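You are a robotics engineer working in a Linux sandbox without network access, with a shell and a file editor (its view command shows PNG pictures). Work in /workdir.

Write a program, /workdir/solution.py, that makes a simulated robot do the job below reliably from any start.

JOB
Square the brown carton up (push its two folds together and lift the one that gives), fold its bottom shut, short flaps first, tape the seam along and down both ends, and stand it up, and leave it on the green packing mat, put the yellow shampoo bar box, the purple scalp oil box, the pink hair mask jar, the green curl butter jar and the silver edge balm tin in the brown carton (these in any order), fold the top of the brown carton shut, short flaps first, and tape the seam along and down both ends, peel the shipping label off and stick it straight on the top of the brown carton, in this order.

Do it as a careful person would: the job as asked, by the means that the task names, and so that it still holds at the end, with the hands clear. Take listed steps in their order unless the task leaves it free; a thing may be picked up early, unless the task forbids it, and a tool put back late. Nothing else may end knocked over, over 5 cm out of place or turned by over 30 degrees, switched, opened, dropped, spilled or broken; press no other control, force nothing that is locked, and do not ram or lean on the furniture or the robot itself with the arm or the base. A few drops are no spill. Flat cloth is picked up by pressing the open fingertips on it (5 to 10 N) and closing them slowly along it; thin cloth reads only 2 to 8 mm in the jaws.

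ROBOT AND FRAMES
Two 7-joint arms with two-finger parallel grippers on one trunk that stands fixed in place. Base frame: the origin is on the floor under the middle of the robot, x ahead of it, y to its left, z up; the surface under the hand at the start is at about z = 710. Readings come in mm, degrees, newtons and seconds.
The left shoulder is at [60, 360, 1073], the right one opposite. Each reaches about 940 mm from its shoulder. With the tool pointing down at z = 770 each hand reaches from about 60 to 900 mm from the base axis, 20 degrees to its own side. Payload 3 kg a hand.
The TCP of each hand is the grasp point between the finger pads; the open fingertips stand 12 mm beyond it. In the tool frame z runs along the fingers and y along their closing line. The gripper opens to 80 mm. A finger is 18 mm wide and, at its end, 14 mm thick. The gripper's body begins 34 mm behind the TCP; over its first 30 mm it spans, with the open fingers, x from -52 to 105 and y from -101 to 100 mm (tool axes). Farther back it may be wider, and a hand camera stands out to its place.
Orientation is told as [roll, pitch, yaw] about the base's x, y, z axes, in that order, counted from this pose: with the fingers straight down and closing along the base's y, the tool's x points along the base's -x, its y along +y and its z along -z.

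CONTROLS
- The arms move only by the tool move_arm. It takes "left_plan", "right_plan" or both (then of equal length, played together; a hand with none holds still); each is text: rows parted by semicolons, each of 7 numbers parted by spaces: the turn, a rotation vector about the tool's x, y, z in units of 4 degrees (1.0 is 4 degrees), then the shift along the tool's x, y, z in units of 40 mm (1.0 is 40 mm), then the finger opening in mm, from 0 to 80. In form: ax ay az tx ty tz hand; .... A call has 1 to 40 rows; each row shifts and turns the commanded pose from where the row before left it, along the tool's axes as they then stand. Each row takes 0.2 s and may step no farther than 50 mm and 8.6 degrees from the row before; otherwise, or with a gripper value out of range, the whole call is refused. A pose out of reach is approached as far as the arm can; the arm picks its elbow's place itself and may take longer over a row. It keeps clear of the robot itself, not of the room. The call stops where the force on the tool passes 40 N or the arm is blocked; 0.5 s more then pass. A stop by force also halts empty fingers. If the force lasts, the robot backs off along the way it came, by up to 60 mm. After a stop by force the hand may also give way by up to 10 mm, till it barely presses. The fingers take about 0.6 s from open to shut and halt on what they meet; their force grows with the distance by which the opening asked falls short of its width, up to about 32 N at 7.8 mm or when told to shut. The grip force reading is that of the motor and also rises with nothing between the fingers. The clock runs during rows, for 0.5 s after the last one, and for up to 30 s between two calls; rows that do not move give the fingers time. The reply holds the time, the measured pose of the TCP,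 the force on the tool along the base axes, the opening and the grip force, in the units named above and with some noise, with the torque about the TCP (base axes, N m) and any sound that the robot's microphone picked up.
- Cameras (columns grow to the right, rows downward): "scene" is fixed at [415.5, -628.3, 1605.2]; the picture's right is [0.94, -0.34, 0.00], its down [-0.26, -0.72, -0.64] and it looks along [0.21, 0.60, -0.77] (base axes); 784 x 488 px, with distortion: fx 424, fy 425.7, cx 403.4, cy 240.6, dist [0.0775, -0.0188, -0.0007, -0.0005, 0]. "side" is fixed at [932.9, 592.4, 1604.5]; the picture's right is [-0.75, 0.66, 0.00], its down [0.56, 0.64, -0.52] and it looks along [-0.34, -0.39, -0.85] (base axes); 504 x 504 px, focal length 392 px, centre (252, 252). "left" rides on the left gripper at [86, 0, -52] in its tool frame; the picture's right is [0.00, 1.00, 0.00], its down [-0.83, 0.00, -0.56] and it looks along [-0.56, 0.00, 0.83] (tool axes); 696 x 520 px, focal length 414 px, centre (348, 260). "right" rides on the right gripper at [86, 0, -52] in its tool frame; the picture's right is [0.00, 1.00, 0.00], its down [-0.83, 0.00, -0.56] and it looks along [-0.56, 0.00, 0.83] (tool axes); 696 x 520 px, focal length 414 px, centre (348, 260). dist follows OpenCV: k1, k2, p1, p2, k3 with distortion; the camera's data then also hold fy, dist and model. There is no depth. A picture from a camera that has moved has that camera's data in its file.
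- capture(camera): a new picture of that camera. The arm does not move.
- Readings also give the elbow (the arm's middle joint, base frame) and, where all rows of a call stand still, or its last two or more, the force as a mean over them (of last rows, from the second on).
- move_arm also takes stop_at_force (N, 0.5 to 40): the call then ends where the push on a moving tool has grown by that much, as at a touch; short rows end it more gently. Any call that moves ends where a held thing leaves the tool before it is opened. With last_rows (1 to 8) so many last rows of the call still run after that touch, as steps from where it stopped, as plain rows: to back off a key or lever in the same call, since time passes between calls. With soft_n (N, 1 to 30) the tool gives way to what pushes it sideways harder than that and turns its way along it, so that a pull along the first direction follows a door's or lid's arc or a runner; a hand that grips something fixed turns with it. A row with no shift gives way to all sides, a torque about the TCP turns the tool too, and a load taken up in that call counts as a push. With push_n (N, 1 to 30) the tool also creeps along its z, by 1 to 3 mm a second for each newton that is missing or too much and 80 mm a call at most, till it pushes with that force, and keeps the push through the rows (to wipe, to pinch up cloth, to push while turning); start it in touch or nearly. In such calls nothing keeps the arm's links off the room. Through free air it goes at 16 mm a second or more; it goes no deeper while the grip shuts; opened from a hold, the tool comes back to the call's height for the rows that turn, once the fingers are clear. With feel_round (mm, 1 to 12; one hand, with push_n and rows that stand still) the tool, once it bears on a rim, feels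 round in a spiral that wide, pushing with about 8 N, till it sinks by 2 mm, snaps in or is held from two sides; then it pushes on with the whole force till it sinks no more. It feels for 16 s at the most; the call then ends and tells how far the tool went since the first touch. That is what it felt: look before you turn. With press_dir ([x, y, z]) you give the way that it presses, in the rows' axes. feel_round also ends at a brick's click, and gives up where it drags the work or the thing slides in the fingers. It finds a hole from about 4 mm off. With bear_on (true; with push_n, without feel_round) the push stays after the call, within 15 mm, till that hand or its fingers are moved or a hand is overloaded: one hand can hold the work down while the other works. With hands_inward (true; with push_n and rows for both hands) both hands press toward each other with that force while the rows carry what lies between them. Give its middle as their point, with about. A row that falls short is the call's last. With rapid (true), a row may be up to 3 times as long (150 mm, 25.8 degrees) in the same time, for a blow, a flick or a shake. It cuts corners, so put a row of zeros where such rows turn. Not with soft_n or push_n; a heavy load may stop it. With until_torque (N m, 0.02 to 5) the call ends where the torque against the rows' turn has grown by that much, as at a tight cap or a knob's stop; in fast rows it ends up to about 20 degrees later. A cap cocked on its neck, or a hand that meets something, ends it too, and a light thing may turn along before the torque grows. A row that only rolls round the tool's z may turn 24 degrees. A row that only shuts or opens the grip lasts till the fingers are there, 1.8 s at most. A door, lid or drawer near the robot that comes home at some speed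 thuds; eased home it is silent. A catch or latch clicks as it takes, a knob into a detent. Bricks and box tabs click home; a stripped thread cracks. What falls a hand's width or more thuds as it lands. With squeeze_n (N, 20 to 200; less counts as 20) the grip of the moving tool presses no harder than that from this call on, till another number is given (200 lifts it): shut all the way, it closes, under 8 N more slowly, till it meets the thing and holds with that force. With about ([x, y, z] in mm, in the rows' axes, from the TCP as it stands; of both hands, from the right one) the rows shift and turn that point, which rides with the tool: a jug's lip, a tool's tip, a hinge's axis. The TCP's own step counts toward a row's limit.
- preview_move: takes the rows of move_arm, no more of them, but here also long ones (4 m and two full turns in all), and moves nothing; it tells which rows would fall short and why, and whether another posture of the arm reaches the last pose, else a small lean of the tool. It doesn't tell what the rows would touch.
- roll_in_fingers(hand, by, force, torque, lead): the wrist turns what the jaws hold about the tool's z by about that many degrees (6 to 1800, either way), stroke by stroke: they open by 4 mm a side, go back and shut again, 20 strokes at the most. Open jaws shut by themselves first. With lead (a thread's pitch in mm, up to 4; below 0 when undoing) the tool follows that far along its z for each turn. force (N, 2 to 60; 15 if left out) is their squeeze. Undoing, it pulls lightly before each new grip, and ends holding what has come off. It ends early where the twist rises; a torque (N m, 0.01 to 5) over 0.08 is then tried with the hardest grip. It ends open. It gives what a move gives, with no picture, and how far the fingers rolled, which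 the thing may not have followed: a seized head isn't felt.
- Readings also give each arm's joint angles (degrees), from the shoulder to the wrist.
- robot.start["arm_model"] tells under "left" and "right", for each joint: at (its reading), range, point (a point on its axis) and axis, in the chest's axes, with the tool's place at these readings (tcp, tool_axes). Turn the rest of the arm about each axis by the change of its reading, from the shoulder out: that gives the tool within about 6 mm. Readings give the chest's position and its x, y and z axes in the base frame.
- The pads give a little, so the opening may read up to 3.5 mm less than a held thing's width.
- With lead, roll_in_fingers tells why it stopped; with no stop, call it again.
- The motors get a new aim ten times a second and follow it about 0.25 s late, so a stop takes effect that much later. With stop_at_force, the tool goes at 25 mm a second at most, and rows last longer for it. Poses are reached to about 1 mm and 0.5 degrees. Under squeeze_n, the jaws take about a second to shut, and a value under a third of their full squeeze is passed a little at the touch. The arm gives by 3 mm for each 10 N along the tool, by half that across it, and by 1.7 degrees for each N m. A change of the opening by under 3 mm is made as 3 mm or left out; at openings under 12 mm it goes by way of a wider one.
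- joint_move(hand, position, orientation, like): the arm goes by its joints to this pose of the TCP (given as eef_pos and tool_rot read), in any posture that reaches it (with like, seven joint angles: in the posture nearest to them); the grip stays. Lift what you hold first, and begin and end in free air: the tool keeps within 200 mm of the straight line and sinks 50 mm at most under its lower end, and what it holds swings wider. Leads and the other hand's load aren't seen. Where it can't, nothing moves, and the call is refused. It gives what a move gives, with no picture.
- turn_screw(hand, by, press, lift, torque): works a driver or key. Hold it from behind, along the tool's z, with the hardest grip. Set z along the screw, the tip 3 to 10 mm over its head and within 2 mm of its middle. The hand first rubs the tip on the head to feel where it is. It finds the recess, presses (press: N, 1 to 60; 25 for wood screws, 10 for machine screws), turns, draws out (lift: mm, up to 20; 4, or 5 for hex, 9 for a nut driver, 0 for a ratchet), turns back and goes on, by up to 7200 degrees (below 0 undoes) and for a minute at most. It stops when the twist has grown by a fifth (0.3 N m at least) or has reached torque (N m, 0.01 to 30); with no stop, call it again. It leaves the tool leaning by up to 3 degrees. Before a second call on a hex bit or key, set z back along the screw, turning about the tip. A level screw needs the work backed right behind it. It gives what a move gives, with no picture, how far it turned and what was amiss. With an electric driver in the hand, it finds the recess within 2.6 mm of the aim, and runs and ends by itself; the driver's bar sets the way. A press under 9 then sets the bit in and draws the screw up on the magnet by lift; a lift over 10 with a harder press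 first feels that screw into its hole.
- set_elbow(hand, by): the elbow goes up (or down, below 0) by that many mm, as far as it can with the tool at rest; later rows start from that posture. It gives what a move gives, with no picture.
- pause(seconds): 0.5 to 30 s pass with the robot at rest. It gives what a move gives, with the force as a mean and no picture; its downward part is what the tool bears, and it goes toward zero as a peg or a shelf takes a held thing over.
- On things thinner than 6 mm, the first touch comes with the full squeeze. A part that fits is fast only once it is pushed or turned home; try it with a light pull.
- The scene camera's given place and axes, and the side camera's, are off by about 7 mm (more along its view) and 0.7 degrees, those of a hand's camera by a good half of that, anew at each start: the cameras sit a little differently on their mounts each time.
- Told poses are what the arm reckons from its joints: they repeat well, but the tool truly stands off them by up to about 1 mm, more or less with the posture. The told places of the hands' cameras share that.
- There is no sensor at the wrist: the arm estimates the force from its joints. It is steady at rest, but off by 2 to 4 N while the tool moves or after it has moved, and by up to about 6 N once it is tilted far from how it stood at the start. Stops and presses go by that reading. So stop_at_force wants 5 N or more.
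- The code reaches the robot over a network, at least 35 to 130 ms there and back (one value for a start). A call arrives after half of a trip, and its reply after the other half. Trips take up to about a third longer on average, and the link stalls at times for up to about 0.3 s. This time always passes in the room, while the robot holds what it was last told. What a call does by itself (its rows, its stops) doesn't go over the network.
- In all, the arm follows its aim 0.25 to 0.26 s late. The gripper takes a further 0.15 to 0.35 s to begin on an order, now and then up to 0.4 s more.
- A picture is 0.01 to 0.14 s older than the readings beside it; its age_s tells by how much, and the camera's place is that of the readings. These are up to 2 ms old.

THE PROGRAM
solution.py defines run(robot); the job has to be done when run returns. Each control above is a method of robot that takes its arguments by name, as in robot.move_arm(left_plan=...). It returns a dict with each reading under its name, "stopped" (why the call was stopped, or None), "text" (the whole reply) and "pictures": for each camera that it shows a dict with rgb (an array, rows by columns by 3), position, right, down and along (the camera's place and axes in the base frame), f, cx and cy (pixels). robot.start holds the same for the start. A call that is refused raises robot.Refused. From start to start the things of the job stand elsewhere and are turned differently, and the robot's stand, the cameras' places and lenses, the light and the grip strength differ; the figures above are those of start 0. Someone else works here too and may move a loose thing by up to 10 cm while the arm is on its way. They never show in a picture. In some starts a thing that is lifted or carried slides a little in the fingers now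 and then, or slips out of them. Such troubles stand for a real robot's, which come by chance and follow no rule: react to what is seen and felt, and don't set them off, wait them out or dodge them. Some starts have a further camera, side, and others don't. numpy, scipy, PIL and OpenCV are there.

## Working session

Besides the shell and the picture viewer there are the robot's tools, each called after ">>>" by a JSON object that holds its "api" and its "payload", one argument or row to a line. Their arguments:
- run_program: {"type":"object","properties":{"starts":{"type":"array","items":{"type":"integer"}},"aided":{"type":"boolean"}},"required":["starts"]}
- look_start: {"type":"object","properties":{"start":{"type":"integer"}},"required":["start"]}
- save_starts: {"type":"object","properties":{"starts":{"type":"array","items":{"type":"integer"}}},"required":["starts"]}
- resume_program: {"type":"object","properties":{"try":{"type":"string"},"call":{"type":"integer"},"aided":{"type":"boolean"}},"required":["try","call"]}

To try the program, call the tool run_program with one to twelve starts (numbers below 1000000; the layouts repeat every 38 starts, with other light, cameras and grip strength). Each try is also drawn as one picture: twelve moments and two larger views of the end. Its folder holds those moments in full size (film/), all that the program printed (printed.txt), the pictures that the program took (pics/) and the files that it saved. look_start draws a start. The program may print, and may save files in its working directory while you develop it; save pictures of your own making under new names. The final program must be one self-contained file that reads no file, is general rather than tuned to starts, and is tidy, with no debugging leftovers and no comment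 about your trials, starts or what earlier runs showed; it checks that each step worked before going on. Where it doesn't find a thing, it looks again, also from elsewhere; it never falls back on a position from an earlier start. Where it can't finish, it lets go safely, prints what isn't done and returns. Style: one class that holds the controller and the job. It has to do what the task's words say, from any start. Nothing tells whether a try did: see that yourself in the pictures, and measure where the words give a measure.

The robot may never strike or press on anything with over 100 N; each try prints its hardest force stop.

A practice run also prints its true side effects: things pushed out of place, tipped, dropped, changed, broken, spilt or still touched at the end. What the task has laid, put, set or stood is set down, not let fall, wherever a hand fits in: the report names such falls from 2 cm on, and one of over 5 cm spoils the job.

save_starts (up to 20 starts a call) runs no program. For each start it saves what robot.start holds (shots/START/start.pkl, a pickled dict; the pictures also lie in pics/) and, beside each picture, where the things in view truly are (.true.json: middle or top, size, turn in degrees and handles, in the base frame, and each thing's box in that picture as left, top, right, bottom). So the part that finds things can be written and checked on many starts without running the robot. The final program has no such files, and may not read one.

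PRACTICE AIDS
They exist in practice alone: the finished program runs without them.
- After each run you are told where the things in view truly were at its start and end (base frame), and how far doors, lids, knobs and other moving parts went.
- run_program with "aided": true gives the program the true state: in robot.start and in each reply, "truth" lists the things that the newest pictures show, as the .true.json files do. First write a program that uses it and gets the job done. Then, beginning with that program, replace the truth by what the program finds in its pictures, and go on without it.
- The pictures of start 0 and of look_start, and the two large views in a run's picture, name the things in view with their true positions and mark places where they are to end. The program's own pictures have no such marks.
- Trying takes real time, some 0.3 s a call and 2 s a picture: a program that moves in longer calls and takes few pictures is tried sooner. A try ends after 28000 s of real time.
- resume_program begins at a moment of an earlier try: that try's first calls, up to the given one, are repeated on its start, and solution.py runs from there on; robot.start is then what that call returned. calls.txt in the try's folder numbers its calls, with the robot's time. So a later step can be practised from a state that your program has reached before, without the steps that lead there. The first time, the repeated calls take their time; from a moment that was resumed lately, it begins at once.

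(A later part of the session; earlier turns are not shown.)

View /workdir/v/m.png

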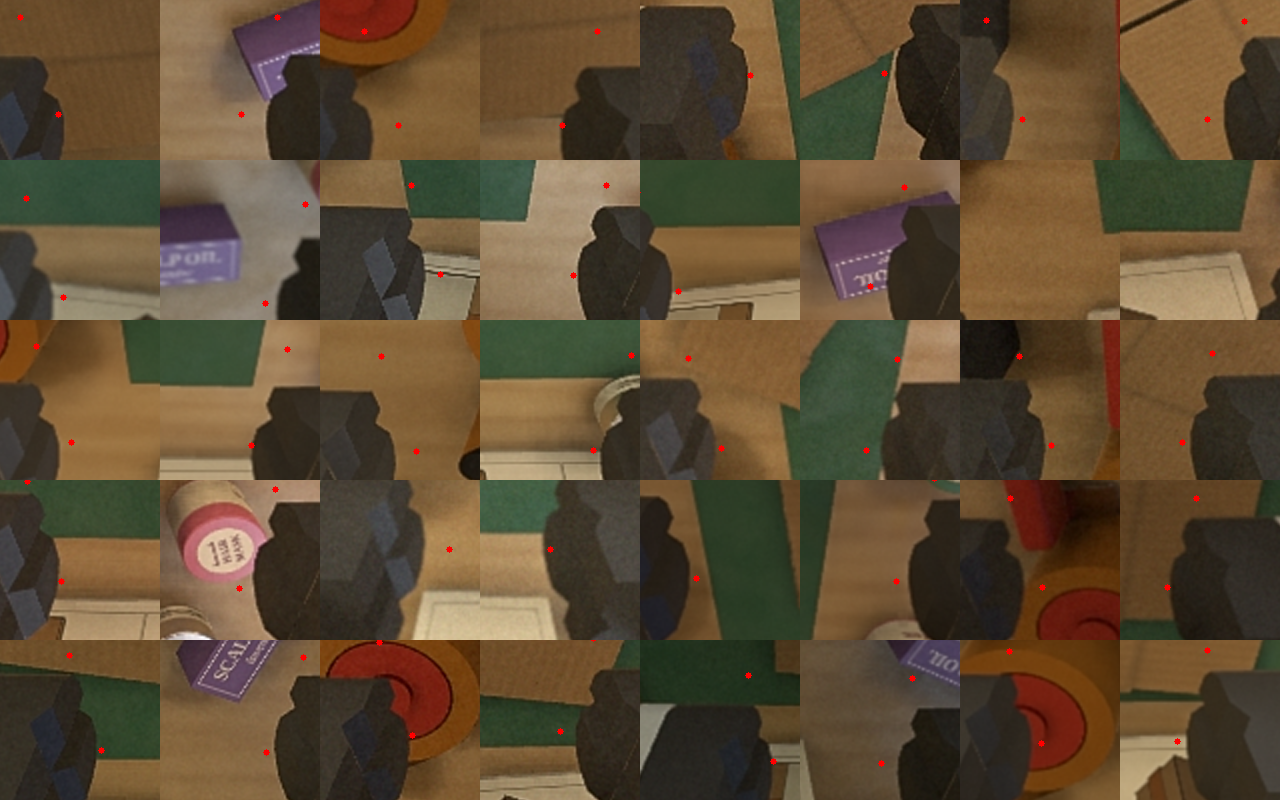

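```bash
cd /workdir && ls && wc -l src/*.py dev/*.py && cat src/a_geo.py
```

```text
dev
pics
runs
shots
solution.py
src
start0
v
   185 src/a_geo.py
   270 src/b_vision.py
   673 src/c_job.py
    95 src/z_dev.py
    52 dev/aik.py
    81 dev/base0.py
    44 dev/chk.py
    57 dev/dbg.py
    17 dev/ds.py
    17 dev/e1.py
    29 dev/e10.py
    27 dev/e11.py
    15 dev/e12.py
     7 dev/e13.py
    30 dev/e14.py
    25 dev/e15.py
    15 dev/e16.py
    16 dev/e17.py
    31 dev/e18.py
    17 dev/e19.py
    23 dev/e2.py
    16 dev/e20.py
    24 dev/e21.py
    26 dev/e22.py
    37 dev/e23.py
    28 dev/e24.py
    20 dev/e25.py
    22 dev/e26.py
    23 dev/e27.py
    20 dev/e28.py
    18 dev/e29.py
    19 dev/e3.py
    20 dev/e30.py
    14 dev/e31.py
    12 dev/e32.py
    44 dev/e33.py
    23 dev/e34.py
    21 dev/e35.py
    35 dev/e36.py
    14 dev/e37.py
    26 dev/e38.py
    49 dev/e39.py
    11 dev/e4.py
    35 dev/e40.py
    17 dev/e41.py
    21 dev/e42.py
     7 dev/e43.py
    14 dev/e44.py
     8 dev/e45.py
    32 dev/e46.py
    13 dev/e47.py
    15 dev/e48.py
    21 dev/e49.py
    31 dev/e5.py
    45 dev/e50.py
    46 dev/e51.py
     9 dev/e52.py
    20 dev/e6.py
    24 dev/e7.py
    26 dev/e8.py
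    28 dev/e9.py
    19 dev/f1.py
    10 dev/f2.py
    45 dev/kin.py
   106 dev/mock.py
    15 dev/mont.py
    93 dev/motion.py
    30 dev/ortho.py
    11 dev/pickstat.py
    19 dev/t1.py
    11 dev/t2.py
    16 dev/t3.py
    34 dev/t4.py
    12 dev/t5.py
     8 dev/tr.py
    44 dev/v1.py
    30 dev/v2.py
    14 dev/v3.py
  3177 total
"""Erect, fill, tape and label a carton with two arms. Lengths are in mm, angles in degrees, forces in N."""
import itertools
import re
from types import SimpleNamespace

import cv2
import numpy as np
from scipy import ndimage
from scipy.optimize import least_squares
from scipy.spatial.transform import Rotation

HANDS = ('left', 'right')
SIDES = (1, -1)
DOWN = np.diag([-1.0, 1.0, -1.0, 1.0])
SHOULDER = np.array([60.0, 360.0, 1073.0])
EASY_JOINTS = [0, 10, 0, 120, 0, 60, 0]

TABLE, MAT = 710.0, 712.0
MAT_HALF = np.array([145.0, 200.0])

# The carton between its creases: half length, half width, wall height, flap length and board thickness.
LONG, WIDE, WALL, FLAP, BOARD = 105.0, 75.0, 101.0, 75.0, 3.5
FLAT_HALF = np.array([WALL / 2 + FLAP, LONG + WIDE])
# Height of the upper long creases over the mat, by which end is up.
CREASE = {'bottom': 176.7, 'top': 102.7}

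# Length, width (across the jaws) and height.
GOODS = {'silver tin': (50, 50, 28), 'yellow box': (68, 50, 30), 'pink jar': (52, 52, 42),
         'purple box': (90, 34, 34), 'green jar': (52, 52, 42)}
# Place along the carton, sideways tilt of the hand, and lowest height of the TCP.
SLOTS = {'silver tin': (-58, -15, 762), 'yellow box': (58, 15, 762), 'pink jar': (-3, -3, 762),
         'purple box': (-3, -3, 789), 'green jar': (56, 8, 785)}
LEAN = 13.0

inv = np.linalg.inv
norm = np.linalg.norm


def shift(x, y, z):
    T = np.eye(4)
    T[:3, 3] = x, y, z
    return T


def turn(axis, degrees):
    T = np.eye(4)
    T[:3, :3] = Rotation.from_euler(axis, degrees, degrees=True).as_matrix()
    return T


def rx(a):
    return turn('x', a)


def ry(a):
    return turn('y', a)


def rz(a):
    return turn('z', a)


def sind(a):
    return np.sin(np.radians(a))


def cosd(a):
    return np.cos(np.radians(a))


def wrap(a, period=360):
    return (a + period / 2) % period - period / 2


def yaw_of(T):
    return np.degrees(np.arctan2(T[1, 0], T[0, 0]))


def on_mat(x, y, yaw=0.0):
    return shift(x, y, MAT) @ rz(yaw)


def apply(T, points):
    return np.asarray(points, float) @ T[:3, :3].T + T[:3, 3]


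def angle_between(A, B):
    return np.degrees(Rotation.from_matrix(A[:3, :3].T @ B[:3, :3]).magnitude())


def blend(A, B, t):
    T = shift(*(A[:3, 3] * (1 - t) + B[:3, 3] * t))
    T[:3, :3] = A[:3, :3] @ Rotation.from_rotvec(t * Rotation.from_matrix(A[:3, :3].T @ B[:3, :3]).as_rotvec()).as_matrix()
    return T


def raised(T, dz):
    return shift(0, 0, dz) @ T


def edgewise(side, tilt=0.0):
    """Fingers side by side along x, camera outward, the hand leaning toward its own side."""
    return rx(-side * tilt) @ rz(-side * 90) @ DOWN


def touch(point, normal, R):
    """The pose with orientation R whose leading fingertip edge lies on a surface at this point."""
    corner = min((R[:3, :3] @ [x, 0, 12] for x in (-9, 9)), key=lambda c: c @ normal)
    return shift(*(np.asarray(point, float) - corner)) @ R


def outer_face(frame, side, half, angle, radius, tilt, gap=0.0, along=0.0):
    """Fingertips on the outside of a flap that hinges at y = side * half and is folded in by this angle."""
    normal = np.array([0, cosd(angle), sind(angle)])
    point = np.array([along, half - radius * sind(angle), radius * cosd(angle)]) + (BOARD + gap) * normal
    return frame @ rz(90 - 90 * side) @ touch(point, normal, edgewise(1, tilt))


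def inner_face(frame, side, angle, gap=0.0, radius=55.0):
    """Fingertips on the inside of a short flap that is bent outward by this angle."""
    normal = np.array([0, -cosd(angle), sind(angle)])
    point = np.array([0, LONG + radius * sind(angle), radius * cosd(angle)]) + gap * normal
    return frame @ rz(90 - 90 * side) @ touch(point, normal, edgewise(1, max(angle - 90, 0) / 3))


def short_push(frame, side, angle, gap=0.0, radius=42.0):
    """One finger on a short flap, the other outside the wall, so that the flap can go deep into the carton."""
    y = LONG - radius * sind(angle) + (BOARD + gap) * cosd(angle)
    z = radius * cosd(angle) + (BOARD + gap) * sind(angle)
    return frame @ shift(22, side * y, z) @ rx(-side * 5) @ shift(0, side * (54 if angle < 85 else 42), 12) @ DOWN


def long_pinch(frame, side, height=62.0, spread=0.0):
    """The jaws over a long flap that is bent outward by spread."""
    return frame @ rz(90 - 90 * side) @ shift(-55, WIDE + BOARD / 2, 0) @ rx(-spread) @ shift(0, 0, height) @ DOWN


def grasp(place, yaw, lean, tilt):
    return shift(*place[:3, 3]) @ rz(yaw) @ ry(lean) @ rx(tilt) @ DOWN


def wrist_allows(place, yaw):
    """Whether the left hand can turn to this yaw there."""
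    return -195 < yaw - np.degrees(np.arctan2(place[1, 3] - SHOULDER[1], place[0, 3] - SHOULDER[0])) < 105


def arm_spheres(T):
    """Rough balls (x, y, z, radius) around the open left hand, its wrist and its forearm; None when out of reach."""
    hand = [(0, s * y, z, r) for s in SIDES for y, z, r in ((47, 4, 9), (48, -9, 10), (52, -22, 12))]
    hand += [(0, y, z, 22) for y in np.linspace(-81, 81, 7) for z in (-54, -92)]
    hand += [(-38, 0, -63, 18), (93, 0, -66, 21), (55, 0, -85, 14), (0, 0, -135, 46), (0, 0, -175, 48), (0, 0, -215, 52)]
    hand = np.array(hand, float)
    axis = T[:3, 2]
    wrist = T[:3, 3] - 207 * axis
    out = wrist - SHOULDER
    out -= axis * (out @ axis)
    joint = wrist - 88 * out / norm(out)
    line = joint - SHOULDER
    reach = norm(line)
    if not 260 < reach < 716:
        return None
    line /= reach
    up = np.array([0, 0, 1.0]) - line * line[2]
    ahead = (reach ** 2 + 327 ** 2 - 393 ** 2) / (2 * reach)
    elbow = SHOULDER + ahead * line + np.sqrt(327 ** 2 - ahead ** 2) * up / norm(up)
    if (joint - elbow) @ axis < -0.35 * 393:
        return None
    arm = [np.r_[joint + t * (elbow - joint), 64] for t in (0, 0.2, 0.4, 0.6)] + [np.r_[(joint + wrist) / 2, 56]]
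    return np.vstack([np.c_[apply(T, hand[:, :3]), hand[:, 3]], arm])


def clearance(spheres, frame, half):
    """Least distance from the balls to the box with this middle and these half sizes."""
    d = np.abs(apply(inv(frame), spheres[:, :3])) - half
    return (norm(np.maximum(d, 0), axis=1) + np.minimum(d.max(1), 0) - spheres[:, 3]).min()


# The tape gun in its own frame (lying, x from the handle to the roller), and that frame when it stands on its roller.
# The hand leans back until the handle lies against its camera, so that the gun cannot droop in the jaws.
GUN_HANDLE = shift(-39, -17, 0)
GUN_GRIP = GUN_HANDLE @ DOWN @ ry(-17.5)
GUN_ROLLER = np.array([142.0, -52.0, 0.0])
GUN_UPRIGHT = np.array([[0, -1, 0, 0], [0, 0, 1, 0], [-1, 0, 0, 0], [0, 0, 0, 1.0]])

FEEDER_MIDDLE = np.array([26.0, 0.0])
```

```bash
cd /workdir && cat src/b_vision.py
```

```text
# ---------------------------------------------------------------------- pictures


def read_picture(picture):
    """A hand camera's picture as brightness and two hues, all logarithmic so that the light only shifts them."""
    rgb = cv2.GaussianBlur(np.asarray(picture['rgb'], np.float32), (0, 0), 1.0)
    red, green, blue = np.moveaxis(np.log(rgb + 4), 2, 0)
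    told = shift(*picture['position'])
    told[:3, :3] = Rotation.from_matrix(np.c_[picture['right'], picture['down'], picture['along']]).as_matrix()
    rows, columns = np.indices(red.shape)
    fingers = (rows > picture['cy'] + 112) & (np.abs(columns - picture['cx']) > 108)
    warmth, tint = red - blue, 2 * green - red - blue
    wood = (warmth > 0.25) & (warmth < 1.1) & (np.abs(tint - 0.15) < 0.25)
    if wood.mean() > 0.1:
        tint = tint - np.median(tint[wood]) + 0.15
    return SimpleNamespace(told=told, pose=told, f=picture['f'], centre=np.array([picture['cx'], picture['cy']]) - 0.5,
                           light=np.log(rgb.mean(2) + 4), greenness=rgb[..., 1] - rgb[..., 0] + 0.01, warmth=warmth, tint=tint, free=np.float32(~fingers))


def all_of(*margins):
    """Evidence from -1 to 1 that all of these margins are positive."""
    return np.clip(np.minimum.reduce(margins) / 0.08, -1, 1).astype(np.float32)


def colour(view, name):
    warmth, tint = view.warmth, view.tint
    if name == 'green':
        return all_of(tint - warmth * 0.8 + 0.05, tint - 0.25, warmth + 0.35)
    if name == 'yellow':
        return all_of(tint - 0.33, warmth - tint + 0.05, 1.5 - warmth)
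    if name == 'purple':
        return all_of(-0.17 - tint, 0.3 - warmth)
    if name == 'pink':
        return all_of(-0.17 - tint, warmth - 0.22, 1.05 - warmth)
    if name == 'red':
        return all_of(-0.25 - tint, warmth - 0.9)
    return all_of(warmth - 1.3 + 0.5 * np.abs(tint - 0.15) - 0.1)


def project(view, points):
    local = apply(inv(view.pose), points)
    return (view.centre + view.f * local[..., :2] / np.maximum(local[..., 2:], 1)).astype(np.float32)


def sample(view, image, points):
    """The image where these points (rows by columns by 3) show; 0 outside it and behind the fingers."""
    pixels = project(view, points)
    inside = cv2.remap(view.free, pixels, None, cv2.INTER_LINEAR) > 0.99
    return cv2.remap(np.float32(image), pixels, None, cv2.INTER_LINEAR) * inside


def plan_view(view, image, middle, half, z, scale=1.0):
    """The image laid out on the level plane at height z: rows along x, columns along y, scale mm apart."""
    corner = np.asarray(middle, float)[:2] - half
    size = np.int32(2 * np.ones(2) * half / scale) + 1
    grid = np.moveaxis(np.indices(size), 0, 2) * scale + corner
    values = sample(view, image, np.dstack([grid, np.full(size, z)]))
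    return SimpleNamespace(eye=view.pose[:3, 3], corner=corner, z=z, scale=scale, grid=grid, values=values)


def outline(plan, parts):
    """The cells of a plan view that these convex parts, each given by its corners, hide from the camera."""
    mask = np.zeros(plan.values.shape, np.uint8)
    for points in parts:
        rays = points - plan.eye
        spots = plan.eye[:2] + rays[:, :2] * (plan.z - plan.eye[2]) / np.minimum(rays[:, 2:], -20)
        hull = cv2.convexHull(np.int32((spots - plan.corner)[:, ::-1] * 16 / plan.scale))
        cv2.fillConvexPoly(mask, hull, 1, shift=4)
    return mask


def cover(plans, parts):
    """The evidence under the outline of these parts, in square mm."""
    return sum(cv2.sumElems(cv2.bitwise_and(p.values, p.values, mask=outline(p, parts)))[0] * p.scale ** 2 for p in plans)


def climb(score, start, strides, halvings=5):
    """Pattern search. Returns the best score and where it was found."""
    at, strides = np.array(start, float), np.array(strides, float)
    best = score(at)
    for _ in range(halvings + 1):
        for _ in range(12):
            before = best
            for stride in np.diag(strides)[strides > 0]:
                for sign in SIDES:
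                    value = score(at + sign * stride)
                    if value > best:
                        best, at = value, at + sign * stride
                        break
            if best == before:
                break
        strides = strides / 2
    return best, at


def cuboid(xs, ys, zs):
    return np.array(list(itertools.product(xs, ys, zs)), float)


def cylinder(x, y, radius, zs):
    return np.array([(x + radius * cosd(a), y + radius * sind(a), z) for a in range(0, 360, 15) for z in zs])


def along_lines(view, lines, offsets, count=20):
    """The brightness along these lines and beside them: lines by offsets (in pixels) by points."""
    ends = project(view, np.asarray(lines, float))
    way = ends[:, 1] - ends[:, 0]
    normal = way[:, ::-1] * [1, -1] / np.maximum(norm(way, axis=1, keepdims=True), 1e-6)
    points = ends[:, None, :1] + np.linspace(0.08, 0.92, count)[:, None] * way[:, None, None]
    points = (points + np.reshape(offsets, (-1, 1, 1)) * normal[:, None, None]).reshape(-1, count, 2).astype(np.float32)
    light = cv2.remap(view.light, points, None, cv2.INTER_LINEAR)
    light[cv2.remap(view.free, points, None, cv2.INTER_LINEAR) < 0.99] = np.nan
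    return light.reshape(len(ends), len(offsets), count)


def edge_strength(view, lines):
    """From 0 to 1 for each line: how much of it lies on an edge in the picture."""
    light = along_lines(view, lines, (-2, 0, 2))
    return np.nan_to_num(np.minimum((light.max(1) - light.min(1)) / 0.15, 1)).mean(1)


# ---------------------------------------------------------------------- the mat, and the cameras' mounts


def find_mat(views):
    """The middle of the mat, from what green shows inside its border and not outside it; None if too little does."""
    plans = [plan_view(v, colour(v, 'green') > 0, (680, 60), np.array([400, 520]), MAT, 4.0) for v in views]
    green = np.max([p.values for p in plans], 0)
    inner, border, outer = (cv2.boxFilter(green, -1, tuple(np.int32(MAT_HALF[::-1] / 4 + grow) * 2 + 1), normalize=False,
                                          borderType=cv2.BORDER_CONSTANT) for grow in (-4, 0, 4))
    score = (border - inner) - 2 * (outer - border) + 0.1 * inner
    best = np.unravel_index(score.argmax(), score.shape)
    return plans[0].grid[best] if border[best] > 400 else None


def mat_edges(view, mat, parts):
    """Where the mat's edges show beside the parts: rows of the ray in the camera's frame, the axis and the side."""
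    hidden = plan_view(view, view.free, mat, MAT_HALF + 30, MAT, 2.0)
    covered = cv2.dilate(outline(hidden, parts), np.ones((9, 9)))
    offsets = np.arange(-14, 14.1, 0.5)
    rows = []
    for axis, side in itertools.product((0, 1), SIDES):
        for along in np.arange(18 - MAT_HALF[1 - axis], MAT_HALF[1 - axis] - 17, 14):
            points = np.tile([*mat, MAT - 0.5], (len(offsets), 1))
            points[:, axis] += side * (MAT_HALF[axis] + offsets)
            points[:, 1 - axis] += along
            green = sample(view, view.greenness, points[None])[0]
            inside, outside = np.median(green[:8]), np.median(green[-8:])
            if not green.all() or inside < 3 or outside > -3 or covered[tuple(np.int32((points[28, :2] - hidden.corner) / 2))]:
                continue
            share = np.clip((green - outside) / (inside - outside) * 1.6 - 0.3, 0, 1)
            if share[:10].min() > 0.6 and share[-10:].max() < 0.4:
                local = apply(inv(view.pose), points[0] + (share.sum() - 0.5) * (points[1] - points[0]))
                rows.append([*local / norm(local), axis, side])
    return np.reshape(rows, (-1, 5))


def mount(values):
    T = shift(*values[:3])
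    T[:3, :3] = Rotation.from_rotvec(np.radians(values[3:6])).as_matrix()
    return T


def calibrate(sightings, mat):
    """The middle of the mat and the error of each camera's mount that make all sightings of the mat's edges agree."""
    def misfit(p):
        mounts = {'left': mount(p[2:8]), 'right': mount(p[8:])}
        gaps = []
        for hand, told, rows in sightings:
            pose = told @ mounts[hand]
            rays, axis = rows[:, :3] @ pose[:3, :3].T, np.int32(rows[:, 3])
            spots = pose[:3, 3] + rays * (MAT - 0.5 - pose[2, 3]) / rays[:, 2:]
            gap = (spots[np.arange(len(axis)), axis] - p[axis] - rows[:, 4] * MAT_HALF[axis]) * rays[:, 2] ** 2
            gaps.append(0.5 * gap / (1 + (gap / 1.5) ** 2) ** 0.25)
        return np.concatenate(gaps + [(p[:2] - mat) / 30, p[2:] / np.tile([3, 3, 4, 0.4, 0.4, 0.4], 2)])

    p = least_squares(misfit, np.r_[mat, np.zeros(12)], max_nfev=20).x
    return p[:2], {'left': mount(p[2:8]), 'right': mount(p[8:])}


# ---------------------------------------------------------------------- the carton


def flap_corners(end, axis, side, angle):
    """Crease, tip, tip, crease of a short (axis 0) or long (axis 1) flap that is folded in by this angle."""
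    out, half = (LONG, WIDE) if axis == 0 else (WIDE, LONG)
    crease = CREASE[end] - (4 if axis == 0 else 0)
    corners = np.array([(side * (out + BOARD * cosd(angle) - r * sind(angle)), s * (half - 2), crease + r * cosd(angle) + BOARD * sind(angle))
                        for r, s in ((0, -1), (FLAP, -1), (FLAP, 1), (0, 1))])
    return corners if axis == 0 else corners[:, [1, 0, 2]]


def carton_parts(shape, skew=0.0, bend=0.0):
    """The carton as convex parts in its own frame. The shape is 'flat', 'lying' or (end up, short flaps, long flaps)."""
    if shape == 'flat':
        return [cuboid(FLAT_HALF[0] * np.array(SIDES), FLAT_HALF[1] * np.array(SIDES), (0, 10))]
    if shape == 'lying':
        box = cuboid(FLAT_HALF[0] * np.array(SIDES), (LONG + BOARD) * np.array(SIDES), (0, 2 * (WIDE + BOARD)))
        return [box + np.outer(box[:, 2] - WIDE - BOARD, [0, sind(skew), 0])]
    end, shorts, longs = shape
    parts = [cuboid((LONG + BOARD) * np.array(SIDES), (WIDE + BOARD) * np.array(SIDES), (0, CREASE[end]))]
    parts += [flap_corners(end, axis, side, angle) for axis, angle in enumerate((shorts + bend, longs)) for side in SIDES if angle < 45]
    return [p + np.outer(p[:, 1], [sind(skew), 0, 0]) for p in parts]


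def placed(T, parts):
    return [apply(T, p) for p in parts]


def off_mat(views, mat, scale):
    """Plan views of the mat, positive where something hides it."""
    return [plan_view(v, -colour(v, 'green'), mat, MAT_HALF - 3, MAT, scale) for v in views]


def misfit_of(plans, score):
    """The share of the mat on which an outline with this score is wrong."""
    hidden = sum(np.maximum(p.values, 0).sum() * p.scale ** 2 for p in plans)
    return (hidden - score) / (len(plans) * 4 * MAT_HALF.prod())


def fit_carton(views, mat, shape, starts):
    """The misfit, place and skew of the carton whose outline best covers what is hidden of the mat."""
    def score(plans):
        return lambda p: cover(plans, placed(on_mat(*p[:3]), carton_parts(shape, *p[3:]))) - 3 * p[3] ** 2 - 0.5 * p[4] ** 2

    rough, fine = off_mat(views, mat, 3.0), off_mat(views, mat, 1.0)
    tries = [climb(score(rough), (*T[:2, 3], yaw_of(T), 0, 0), (16, 16, 6, 0, 0), 2) for T in starts]
    best, p = climb(score(fine), max(tries, key=lambda t: t[0])[1], (4, 4, 2, 2 * (shape != 'flat'), 6 * (shape[1:2] < (-45,) if len(shape) == 3 else 0)), 3)
    return misfit_of(fine, best), on_mat(*p[:3]), p[3]


def flat_marks(views, place):
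    """How plainly the two slits, and the outline, of the flat carton show at this place."""
    x, y = FLAT_HALF
    slits = [[(s * (x - FLAP), LONG - WIDE + d, 11), (s * x, LONG - WIDE + d, 11)] for s in SIDES for d in (-4, -2, 0, 2, 4)]
    corners = [(x, y, 9), (x, -y, 9), (-x, -y, 9), (-x, y, 9)]
    dark, rim = [], []
    for view in views:
        light = along_lines(view, apply(place, slits), (-7, 0, 7))
        dark.append(np.nan_to_num(np.minimum((np.minimum(light[:, 0], light[:, 2]) - light[:, 1]) / 0.25, 1)).mean(1).reshape(2, -1).max(1))
        rim.append(edge_strength(view, apply(place, list(zip(corners, np.roll(corners, 1, 0))))))
    return np.max(dark, 0).mean() + 0.5 * np.max(rim, 0).mean()


def find_flat(views, mat):
    """The marks' score and the place of the flat carton, wherever it lies on or partly on the mat."""
    rough = off_mat(views, mat, 4.0)
    hidden = np.max([p.values for p in rough], 0) > 0
    middle = rough[0].grid[hidden].mean(0) if hidden.any() else mat
    found = []
    for yaw in range(0, 180, 20):
        _, p = climb(lambda p: cover(rough, placed(on_mat(*p), carton_parts('flat'))), (*middle, yaw), (32, 32, 8), 3)
        if all(norm(p[:2] - q[:2]) > 10 or abs(wrap(p[2] - q[2], 180)) > 4 for q in found):
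            found.append(p)
    fits = [fit_carton(views, mat, 'flat', [on_mat(*p)]) for p in found]
    rated = [(flat_marks(views, T @ rz(a)) - 12 * misfit, T @ rz(a)) for misfit, T, _ in fits for a in (0, 180)]
    return max(rated, key=lambda r: r[0])


def facing_flap(view, place, skew, end):
    """How far the flap on the camera's side is folded in."""
    eye = apply(inv(place), view.pose[:3, 3])
    axis = int(abs(eye[1]) > abs(eye[0]))
    angles = np.arange(-100, 112, 2)
    corners = np.array([flap_corners(end, axis, np.sign(eye[axis]), a) for a in angles])
    corners[..., 0] += corners[..., 1] * sind(skew)
    lines = apply(place, np.stack([corners[:, :3], corners[:, 1:]], 2)).reshape(-1, 2, 3)
    return angles[(edge_strength(view, lines).reshape(-1, 3) @ [1, 1.5, 1]).argmax()]
```

```bash
cd /workdir && sed -n 1,340p src/c_job.py
```

```text
class Packer:
    """The arm controller and the packing job. A step that fails raises RuntimeError."""

    def __init__(self, robot):
        self.robot = robot
        self.now = robot.start
        self.aim = {h: self.tool(h) for h in HANDS}
        self.jaws = {h: 80.0 for h in HANDS}
        self.sounds = []
        self.mat = None
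        self.carton = None
        self.goods = {}
        self.vacated = []
        self.gun = None
        self.label = None

    # ------------------------------------------------------------------ controller

    def tool(self, hand):
        roll, pitch, yaw = self.now[hand + '_tool_rot']
        return shift(*self.now[hand + '_eef_pos']) @ rz(yaw) @ ry(pitch) @ rx(roll) @ DOWN

    def force(self, hand):
        return np.array(self.now[hand + '_force'])

    def moment(self, hand):
        return np.array(self.now[hand + '_moment'])

    def opening(self, hand):
        return self.now[hand + '_opening']

    def note(self, reply):
        self.now = {**self.now, **reply}
        for line in reply['text'].splitlines():
            if line.startswith('heard:'):
                self.sounds += line[6:].replace(',', ' ').split()

    def move(self, left=None, right=None, jaws=None, step=45.0, swing=8.0, rest=0, jolts=2, **options):
        """Take the hands in step through these poses. False if the motion was stopped or fell short."""
        paths = {h: [p] if isinstance(p, np.ndarray) else list(p) for h, p in zip(HANDS, (left, right)) if p is not None}
        self.jaws.update(jaws or {})
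        for h in jaws or {}:
            paths.setdefault(h, [self.aim[h]])
        poses = {h: [self.aim[h]] for h in paths}
        for k in range(max(map(len, paths.values()))):
            legs = {h: (poses[h][-1], p[min(k, len(p) - 1)]) for h, p in paths.items()}
            rows = max(max(norm(a[:3, 3] - b[:3, 3]) / step, angle_between(a, b) / swing, 0.5) for a, b in legs.values())
            rows = int(np.ceil(rows))
            for h, (a, b) in legs.items():
                poses[h] += [blend(a, b, (i + 1) / rows) for i in range(rows)]
        for p in poses.values():
            p += [p[-1]] * rest
            count = len(p) - 1
        for first in range(0, count, 40):
            last = min(first + 40, count)
            plans = {h + '_plan': '; '.join(self.row(p[i], p[i + 1], self.jaws[h]) for i in range(first, last))
                     for h, p in poses.items()}
            self.note(self.robot.move_arm(**plans, **options))
            arrived = True
            for h, p in poses.items():
                gap = norm(self.tool(h)[:3, 3] - p[last][:3, 3])
                lost = self.now['stopped'] or 'short' in self.now['text'] or gap > 12 + 0.6 * norm(self.force(h))
                close = gap < 8 and angle_between(self.tool(h), p[last]) < 6 and not self.now['stopped']
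                if lost:
                    p[last] = self.tool(h)
                self.aim[h] = p[last]
                arrived = arrived and (close or not lost)
            jolt = re.search(r'row (\d+).*passed its limit', self.now['stopped'] or '')
            if jolt and jolts and step <= 12:
                # Meeting something hard stops even a slow move that is meant to touch it: go on at half the speed.
                remainder = {h: p[first + max(int(jolt.group(1)) - 1, 1):] for h, p in poses.items()}
                return self.move(**remainder, step=step / 2, swing=swing / 2, jolts=jolts - 1, **options)
            if not arrived:
                return False
        return True

    @staticmethod
    def row(a, b, opening):
        d = inv(a) @ b
        values = np.r_[np.degrees(Rotation.from_matrix(d[:3, :3]).as_rotvec()) / 4, d[:3, 3] / 40, opening]
        return ' '.join('%.6f' % v for v in values)

    def go(self, left=None, right=None, **options):
        if not self.move(left, right, **options):
            raise RuntimeError('a hand did not get where it was sent (%s)' % (self.now['stopped'] or 'out of reach'))

    def pair(self, pose, values=None, opening=None, **options):
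        """Both hands to pose(side), or through pose(side, value) for each value."""
        paths = [pose(s) if values is None else [pose(s, v) for v in values] for s in SIDES]
        self.go(*paths, jaws=None if opening is None else dict.fromkeys(HANDS, opening), **options)

    def wait(self, seconds):
        self.note(self.robot.pause(seconds=seconds))

    def bear_down(self, hand, pose, z, push, step=10):
        """Go to pose(z), then on up or down until the hand presses about this hard. Returns that z."""
        free = self.force(hand)[2]
        self.go(**{hand: pose(z)}, step=step, rest=2)
        for _ in range(3):
            missing = push - (self.force(hand)[2] - free)
            if abs(missing) < 0.25 * push:
                return z
            z -= np.clip(0.3 * missing, -4, 4)
            self.go(**{hand: pose(z)}, step=4, rest=2)
        if self.force(hand)[2] - free < 0.4 * push:
            raise RuntimeError('the %s hand found nothing to press on' % hand)
        return z

    def lift(self, height, hands=HANDS):
        """Straight up, until the TCPs are at least this high."""
        low = {h: raised(self.aim[h], height - self.aim[h][2, 3]) for h in hands if self.aim[h][2, 3] < height - 2}
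        if low:
            self.move(**low)

    def travel(self, left=None, right=None, **options):
        """Through free air to these poses. An arm that falls short, or whose elbow has drifted, goes on by its joints."""
        self.move(left, right, **options)
        for hand, T in zip(HANDS, (left, right)):
            joints = self.now[hand + '_joint angles']
            if T is None or (np.allclose(self.aim[hand], T) and max(abs(joints[0]), abs(joints[2])) < 50):
                continue
            angles = Rotation.from_matrix((T @ DOWN)[:3, :3]).as_euler('xyz', degrees=True)
            try:
                self.note(self.robot.joint_move(hand=hand, position=T[:3, 3].tolist(), orientation=angles.tolist(), like=EASY_JOINTS))
                self.aim[hand] = self.tool(hand)
            except self.robot.Refused:
                pass

    @staticmethod
    def parking(side):
        return shift(480, side * 400, 1030) @ edgewise(side)

    def viewpoint(self, side):
        """Beside the carton, with the camera on the line where it meets the mat."""
        x, y = self.carton[:2, 3]
        return shift(min(x - 30, 640), y + side * 235, 1030) @ edgewise(side, 14)

    def step_back(self):
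        self.lift(990)
        self.travel(*map(self.viewpoint, SIDES), jaws=dict.fromkeys(HANDS, 80))

    def spot(self, kind):
        """Where the carton is worked on: on the mat, as near as both arms need it."""
        x, y = self.mat
        if kind == 'flat':
            return on_mat(min(x - 5, max(x - 45, 640), 690), y)
        if kind == 'tube':
            return on_mat(min(x - 10, max(x - 60, 630), 680), np.clip(60, y - 60, y + 60), 90)
        if kind == 'across':
            return on_mat(min(x - 10, max(x - 60, 650), 695), y - 60, 90)
        x, y = min(x - 10, max(x - 33, 640), 672), max(y - 80, min(y, -100))
        return on_mat(x, y, -np.clip(0.18 * (x - 640) + 0.035 * y, 0, 8.5))

    # ------------------------------------------------------------------ erecting

    def plan_drag(self, end):
        """Where the two hands press on the flat carton: over the mat if they can, and within easy reach."""
        carry = end @ inv(self.carton)
        stroke = yaw_of(carry)
        tips = np.array([(x, y, 0) for x in (-28, 28) for y in (-100, 100)])
        best, most = None, -np.inf
        for x, y, skew in itertools.product(range(-60, 61, 15), range(-120, 121, 15), (0, -15, 15, -30, 30)):
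            start = on_mat(*apply(self.carton, [x, y, 0])[:2], skew - stroke / 2)
            if np.any(np.abs(apply(inv(self.carton) @ start, tips)[:, :2]) > FLAT_HALF - 6):
                continue
            on = (MAT_HALF - np.abs(apply(start, tips)[:, :2] - self.mat)).min()
            reach = [norm(apply(T, [0, side * 92, 0])[:2] - SHOULDER[:2] * [1, side]) for T in (start, carry @ start) for side in SIDES]
            score = min(on, 5) - 0.05 * np.hypot(x, y) - 0.15 * abs(skew) - max(max(reach) - 745, 0) - max(400 - min(reach), 0)
            if score > most:
                best, most = start, score
        return best, carry @ best

    def align_flat(self):
        """Drag the flat carton, pressed by both hands, until its folds lie left and right and its bottom faces us."""
        def press(side, frame, height):
            return frame @ shift(0, side * 92, height + 12) @ edgewise(side, 4)

        goal = self.spot('flat')
        for _ in range(8):
            self.see_carton('flat')
            error, away = wrap(-yaw_of(self.carton)), norm(self.carton[:2, 3] - goal[:2, 3])
            if abs(error) < 6 and away < 18:
                return
            target = goal @ rz(error / np.ceil(max(abs(error), 1) / 62) - error)
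            start, end = self.plan_drag(target)
            self.pair(lambda s: press(s, start, 60), opening=30)
            self.pair(lambda s: press(s, start, 16), step=20)
            self.pair(lambda s: press(s, start, 7), step=4, rest=2)
            heights = {s: 7 + np.clip((self.force(h)[2] - 14) * 0.3, -4, 4) for s, h in zip(SIDES, HANDS)}
            self.pair(lambda s, t: press(s, blend(start, end, t), heights[s]), np.linspace(0, 1, 7), step=12, swing=4)
            self.pair(lambda s: press(s, end, 60), step=25)
            self.carton = target
        raise RuntimeError('the flat carton would not come into line')

    def square_up(self):
        """Push the folds together, lift the right one, and lean the tube past square so that it springs back to square."""
        base = self.carton @ shift(0, WIDE, 0)

        def tip(side, y, z, tilt=0.0, up=0.0):
            return base @ shift(0, y, z) @ rx(-side * tilt) @ shift(0, side * 9, 12 - up) @ edgewise(side)

        def folds(side, push, rise=0.0):
            # Both hands lean left, so that they bear on the long walls and the short walls are free to swing out.
            return tip(1, LONG - push, 1.5, 8) if side > 0 else tip(-1, -LONG - 2 * WIDE + push + rise / 28, 1 + rise, -8)

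        def creases(side, row):
            angle, rock, push, tilts = row[0], row[1], row[2], row[3:]
            gap = BOARD * sind(min(angle, 90)) - push
            foot = -LONG - (108 if push < 0 else np.interp(angle, [32, 130], [0, 108]))
            if side > 0:
                return tip(1, foot + 2 * LONG * cosd(rock) + gap, BOARD + 2 * LONG * sind(rock), tilts[0], 3 + min(rock, 4))
            return tip(-1, foot - 2 * WIDE * cosd(angle - rock) - gap, BOARD + 2 * WIDE * sind(angle - rock), tilts[1], 3)

        self.pair(lambda s: raised(folds(s, -9), 35), opening=40)
        self.pair(lambda s: folds(s, -8), step=10)
        self.pair(lambda s: folds(s, 4), step=2)
        self.pair(lambda s, v: folds(s, *v), [(7, 28), (14, 28)], step=4, rest=1)
        self.pair(creases, [(15, 0, 7, 4, -5), (22, 0, 3, 0, 0), (32, 0, 1, 0, 0)], step=6, rest=1)
        if norm(self.tool('left')[:3, 3] - self.tool('right')[:3, 3]) > 373:
            self.pair(lambda s, v: folds(s, *v), [(4, 28), (4, 0), (-9, 0)], step=6)
            raise RuntimeError('the folds did not give')
        self.pair(creases, [(45, 6, 1, 5, 0), (60, 15, 1, 10, 0), (75, 25, 0, 15, 0), (90, 35, 0, 20, 0), (100, 40, 0, 24, 0),
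                            (110, 45, 0, 28, 0), (120, 50, 0, 32, 0), (130, 55, 0, 36, 10), (134, 57, 0, 38, 14)], step=8)
        self.wait(4)
        self.pair(creases, [(125, 50, -1, 36, 5), (115, 42, -1, 34, 0), (108, 34, -1, 34, 0), (102, 26, -1, 34, 0),
                            (97, 18, -2, 34, 0), (93, 11, -3, 34, 0), (90, 6, -4, 34, 0)], step=9)
        self.go(shift(0, 8, 4) @ self.aim['left'], shift(0, -15, 8) @ self.aim['right'], step=5)
        self.go(shift(0, 20, 80) @ self.aim['left'], shift(0, -50, 40) @ self.aim['right'])
        self.carton = base @ shift(0, -123, 0)

    def pinch_flap(self, hand):
        self.go(jaws={hand: 0}, rest=2)
        if not 1.5 < self.opening(hand) < 8:
            raise RuntimeError('the %s hand missed the flap' % hand)

    def set_down(self, hand, depth):
        """Lower what the hand holds until the mat bears it."""
        self.move(**{hand: raised(self.aim[hand], -depth)}, step=4, stop_at_force=5)

    def stand_bottom_up(self):
        """Take the lying tube by its upper bottom flap and stand it on its top flaps."""
        middle = self.carton @ shift(0, 0, WIDE + BOARD)
        grip = shift(-108, -4, WIDE + BOARD / 2) @ rz(20) @ ry(-90) @ rz(-90) @ DOWN
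        goal = self.spot('tube')
        self.go(middle @ shift(-50, 0, 80) @ grip, self.parking(-1), jaws={'left': 50})
        self.go([middle @ shift(-50, 0, 0) @ grip, middle @ grip], step=20)
        self.pinch_flap('left')
        path = []
        for angle, height in ((0, 90), (15, 125), (30, 150), (45, 158), (60, 160), (75, 152), (90, 137)):
            frame = blend(middle, goal @ rz(-90), angle / 90)
            frame[2, 3] = MAT + height
            path.append(frame @ ry(angle) @ grip)
        self.go(path, step=20, swing=5)
        self.set_down('left', 18)
        self.go(jaws={'left': 40}, rest=1)
        self.go([raised(self.aim['left'], 40), shift(-50, 20, 60) @ self.aim['left']])
        self.carton = goal

    def fold_shorts(self, end):
        """Crease both short flaps as far in as they go, so that they stay down."""
        frame = self.carton @ rz(-90) @ shift(0, 0, CREASE[end] - 4)
        deepest = {1: 158, -1: 158} if end == 'bottom' else {1: 108, -1: 135}
        angles = [0, 15, 30, 50, 70, 84, 90] + list(np.linspace(100, deepest[-1], 7))
        self.pair(lambda s: raised(short_push(frame, s, -12, 14), 90), opening=80)
        self.pair(lambda s: short_push(frame, s, -12, 14), step=25)
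        self.pair(lambda s, a: short_push(frame, s, min(a, deepest[s])), angles, step=12)
        self.wait(4 if end == 'bottom' else 15)
        self.pair(lambda s, a: short_push(frame, s, min(a, deepest[s])), angles[-2:1:-1], step=15)
        self.pair(lambda s: raised(short_push(frame, s, 30), 80))

    def pinch_longs(self, end, spread=0.0):
        frame = self.carton @ shift(0, 0, CREASE[end])
        hands = (-1, 1) if abs(yaw_of(self.carton)) > 45 else SIDES
        self.go(*[long_pinch(frame, s, 130, spread) for s in hands], jaws=dict.fromkeys(HANDS, 50))
        self.go(*[long_pinch(frame, s, 62, spread) for s in hands], step=25)
        self.go(jaws=dict.fromkeys(HANDS, 0), rest=1)
        if not all(1.5 < self.opening(h) < 8 for h in HANDS):
            raise RuntimeError('the hands missed the long flaps')
        return hands

    def swivel(self, end, hands, goal, spread=(0.0, 0.0)):
        """Slide the carton, held by both long flaps, to this place on the mat."""
        steps = np.linspace(0, 1, 13)[1:]
        frames = [blend(self.carton, goal, t) @ shift(0, 0, CREASE[end]) for t in steps]
        self.go(*[[long_pinch(f, s, 62, np.interp(t, [0, 1], spread)) for f, t in zip(frames, steps)] for s in hands])
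        self.carton = goal

    def let_go_of_longs(self):
        self.go(jaws=dict.fromkeys(HANDS, 44))
        self.go(*[self.aim[h] @ shift(0, 0, -70) for h in HANDS])

    def turn_lengthwise(self, end):
        spread = 8.0 if end == 'top' else 0.0
        hands = self.pinch_longs(end, spread)
        self.swivel(end, hands, self.spot('along') @ rz(179.9), (spread, 0.0))
        self.let_go_of_longs()
        self.carton = self.spot('along')

    def fold_longs(self, end):
        """Crease the long flaps down onto the short ones. They spring back to a roof."""
        frame = self.carton @ shift(0, 0, CREASE[end])
        angles = [-10, 0, 10, 20, 30, 45, 60, 75, 85, 92, 98]

        def push(side, angle, gap=0.0):
            if end == 'bottom':
                return outer_face(frame, side, WIDE, angle, 52 - angle / 12, 25, gap)
            return outer_face(frame, side, WIDE, angle, 62 - angle / 8, 25, gap, -35)

        def hold(z):
            return frame @ shift(-7, 33, z) @ rx(-12) @ shift(0, 0, 12) @ edgewise(1)

        if end == 'bottom':
            self.pair(lambda s: raised(push(s, -10, 12), 70), opening=80)
            self.pair(lambda s: push(s, -10, 12))
            self.pair(push, angles[:5], step=12)
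            if max(norm(self.force(h)) for h in HANDS) > 22:
                raise RuntimeError('the long flaps jam on the short ones')
            self.pair(push, angles[5:], step=12)
        else:
            # Over the goods the short flaps do not stay flat, so one hand holds them until a long flap covers them.
            self.go(hold(110), raised(push(-1, -15, 15), 70), jaws=dict.fromkeys(HANDS, 80))
            self.go(hold(50), push(-1, -15, 15))
            self.go(hold(-11), step=12)
            self.go(right=[push(-1, a) for a in angles], step=12)
            self.go([hold(30), hold(110), raised(push(1, -15, 15), 70), push(1, -15, 15)])
            self.go([push(1, a) for a in angles], step=12)
        self.wait(4)
        self.go(*[[push(s, a) for a in (90, 75, 60, 45)] + [raised(push(s, 40), 60)] for s in SIDES], step=15)

    # ------------------------------------------------------------------ taping

    def gun_grip(self, share=1.0):
        """The grasp on the handle, tilted left as far as the hand needs to stay over the label feeder, or a share of that."""
        def tilted(tilt):
            return self.gun @ GUN_HANDLE @ rx(-tilt) @ inv(GUN_HANDLE) @ GUN_GRIP @ ry(1)

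        for tilt in range(0, 21, 2):
            body = apply(inv(self.label) @ tilted(tilt), [(x, y, -34) for x in (-20, 20) for y in range(-101, 0, 10)])
            if not np.any((np.abs(body[:, :2] - FEEDER_MIDDLE) < 68).all(1) & (body[:, 2] < 2)):
```

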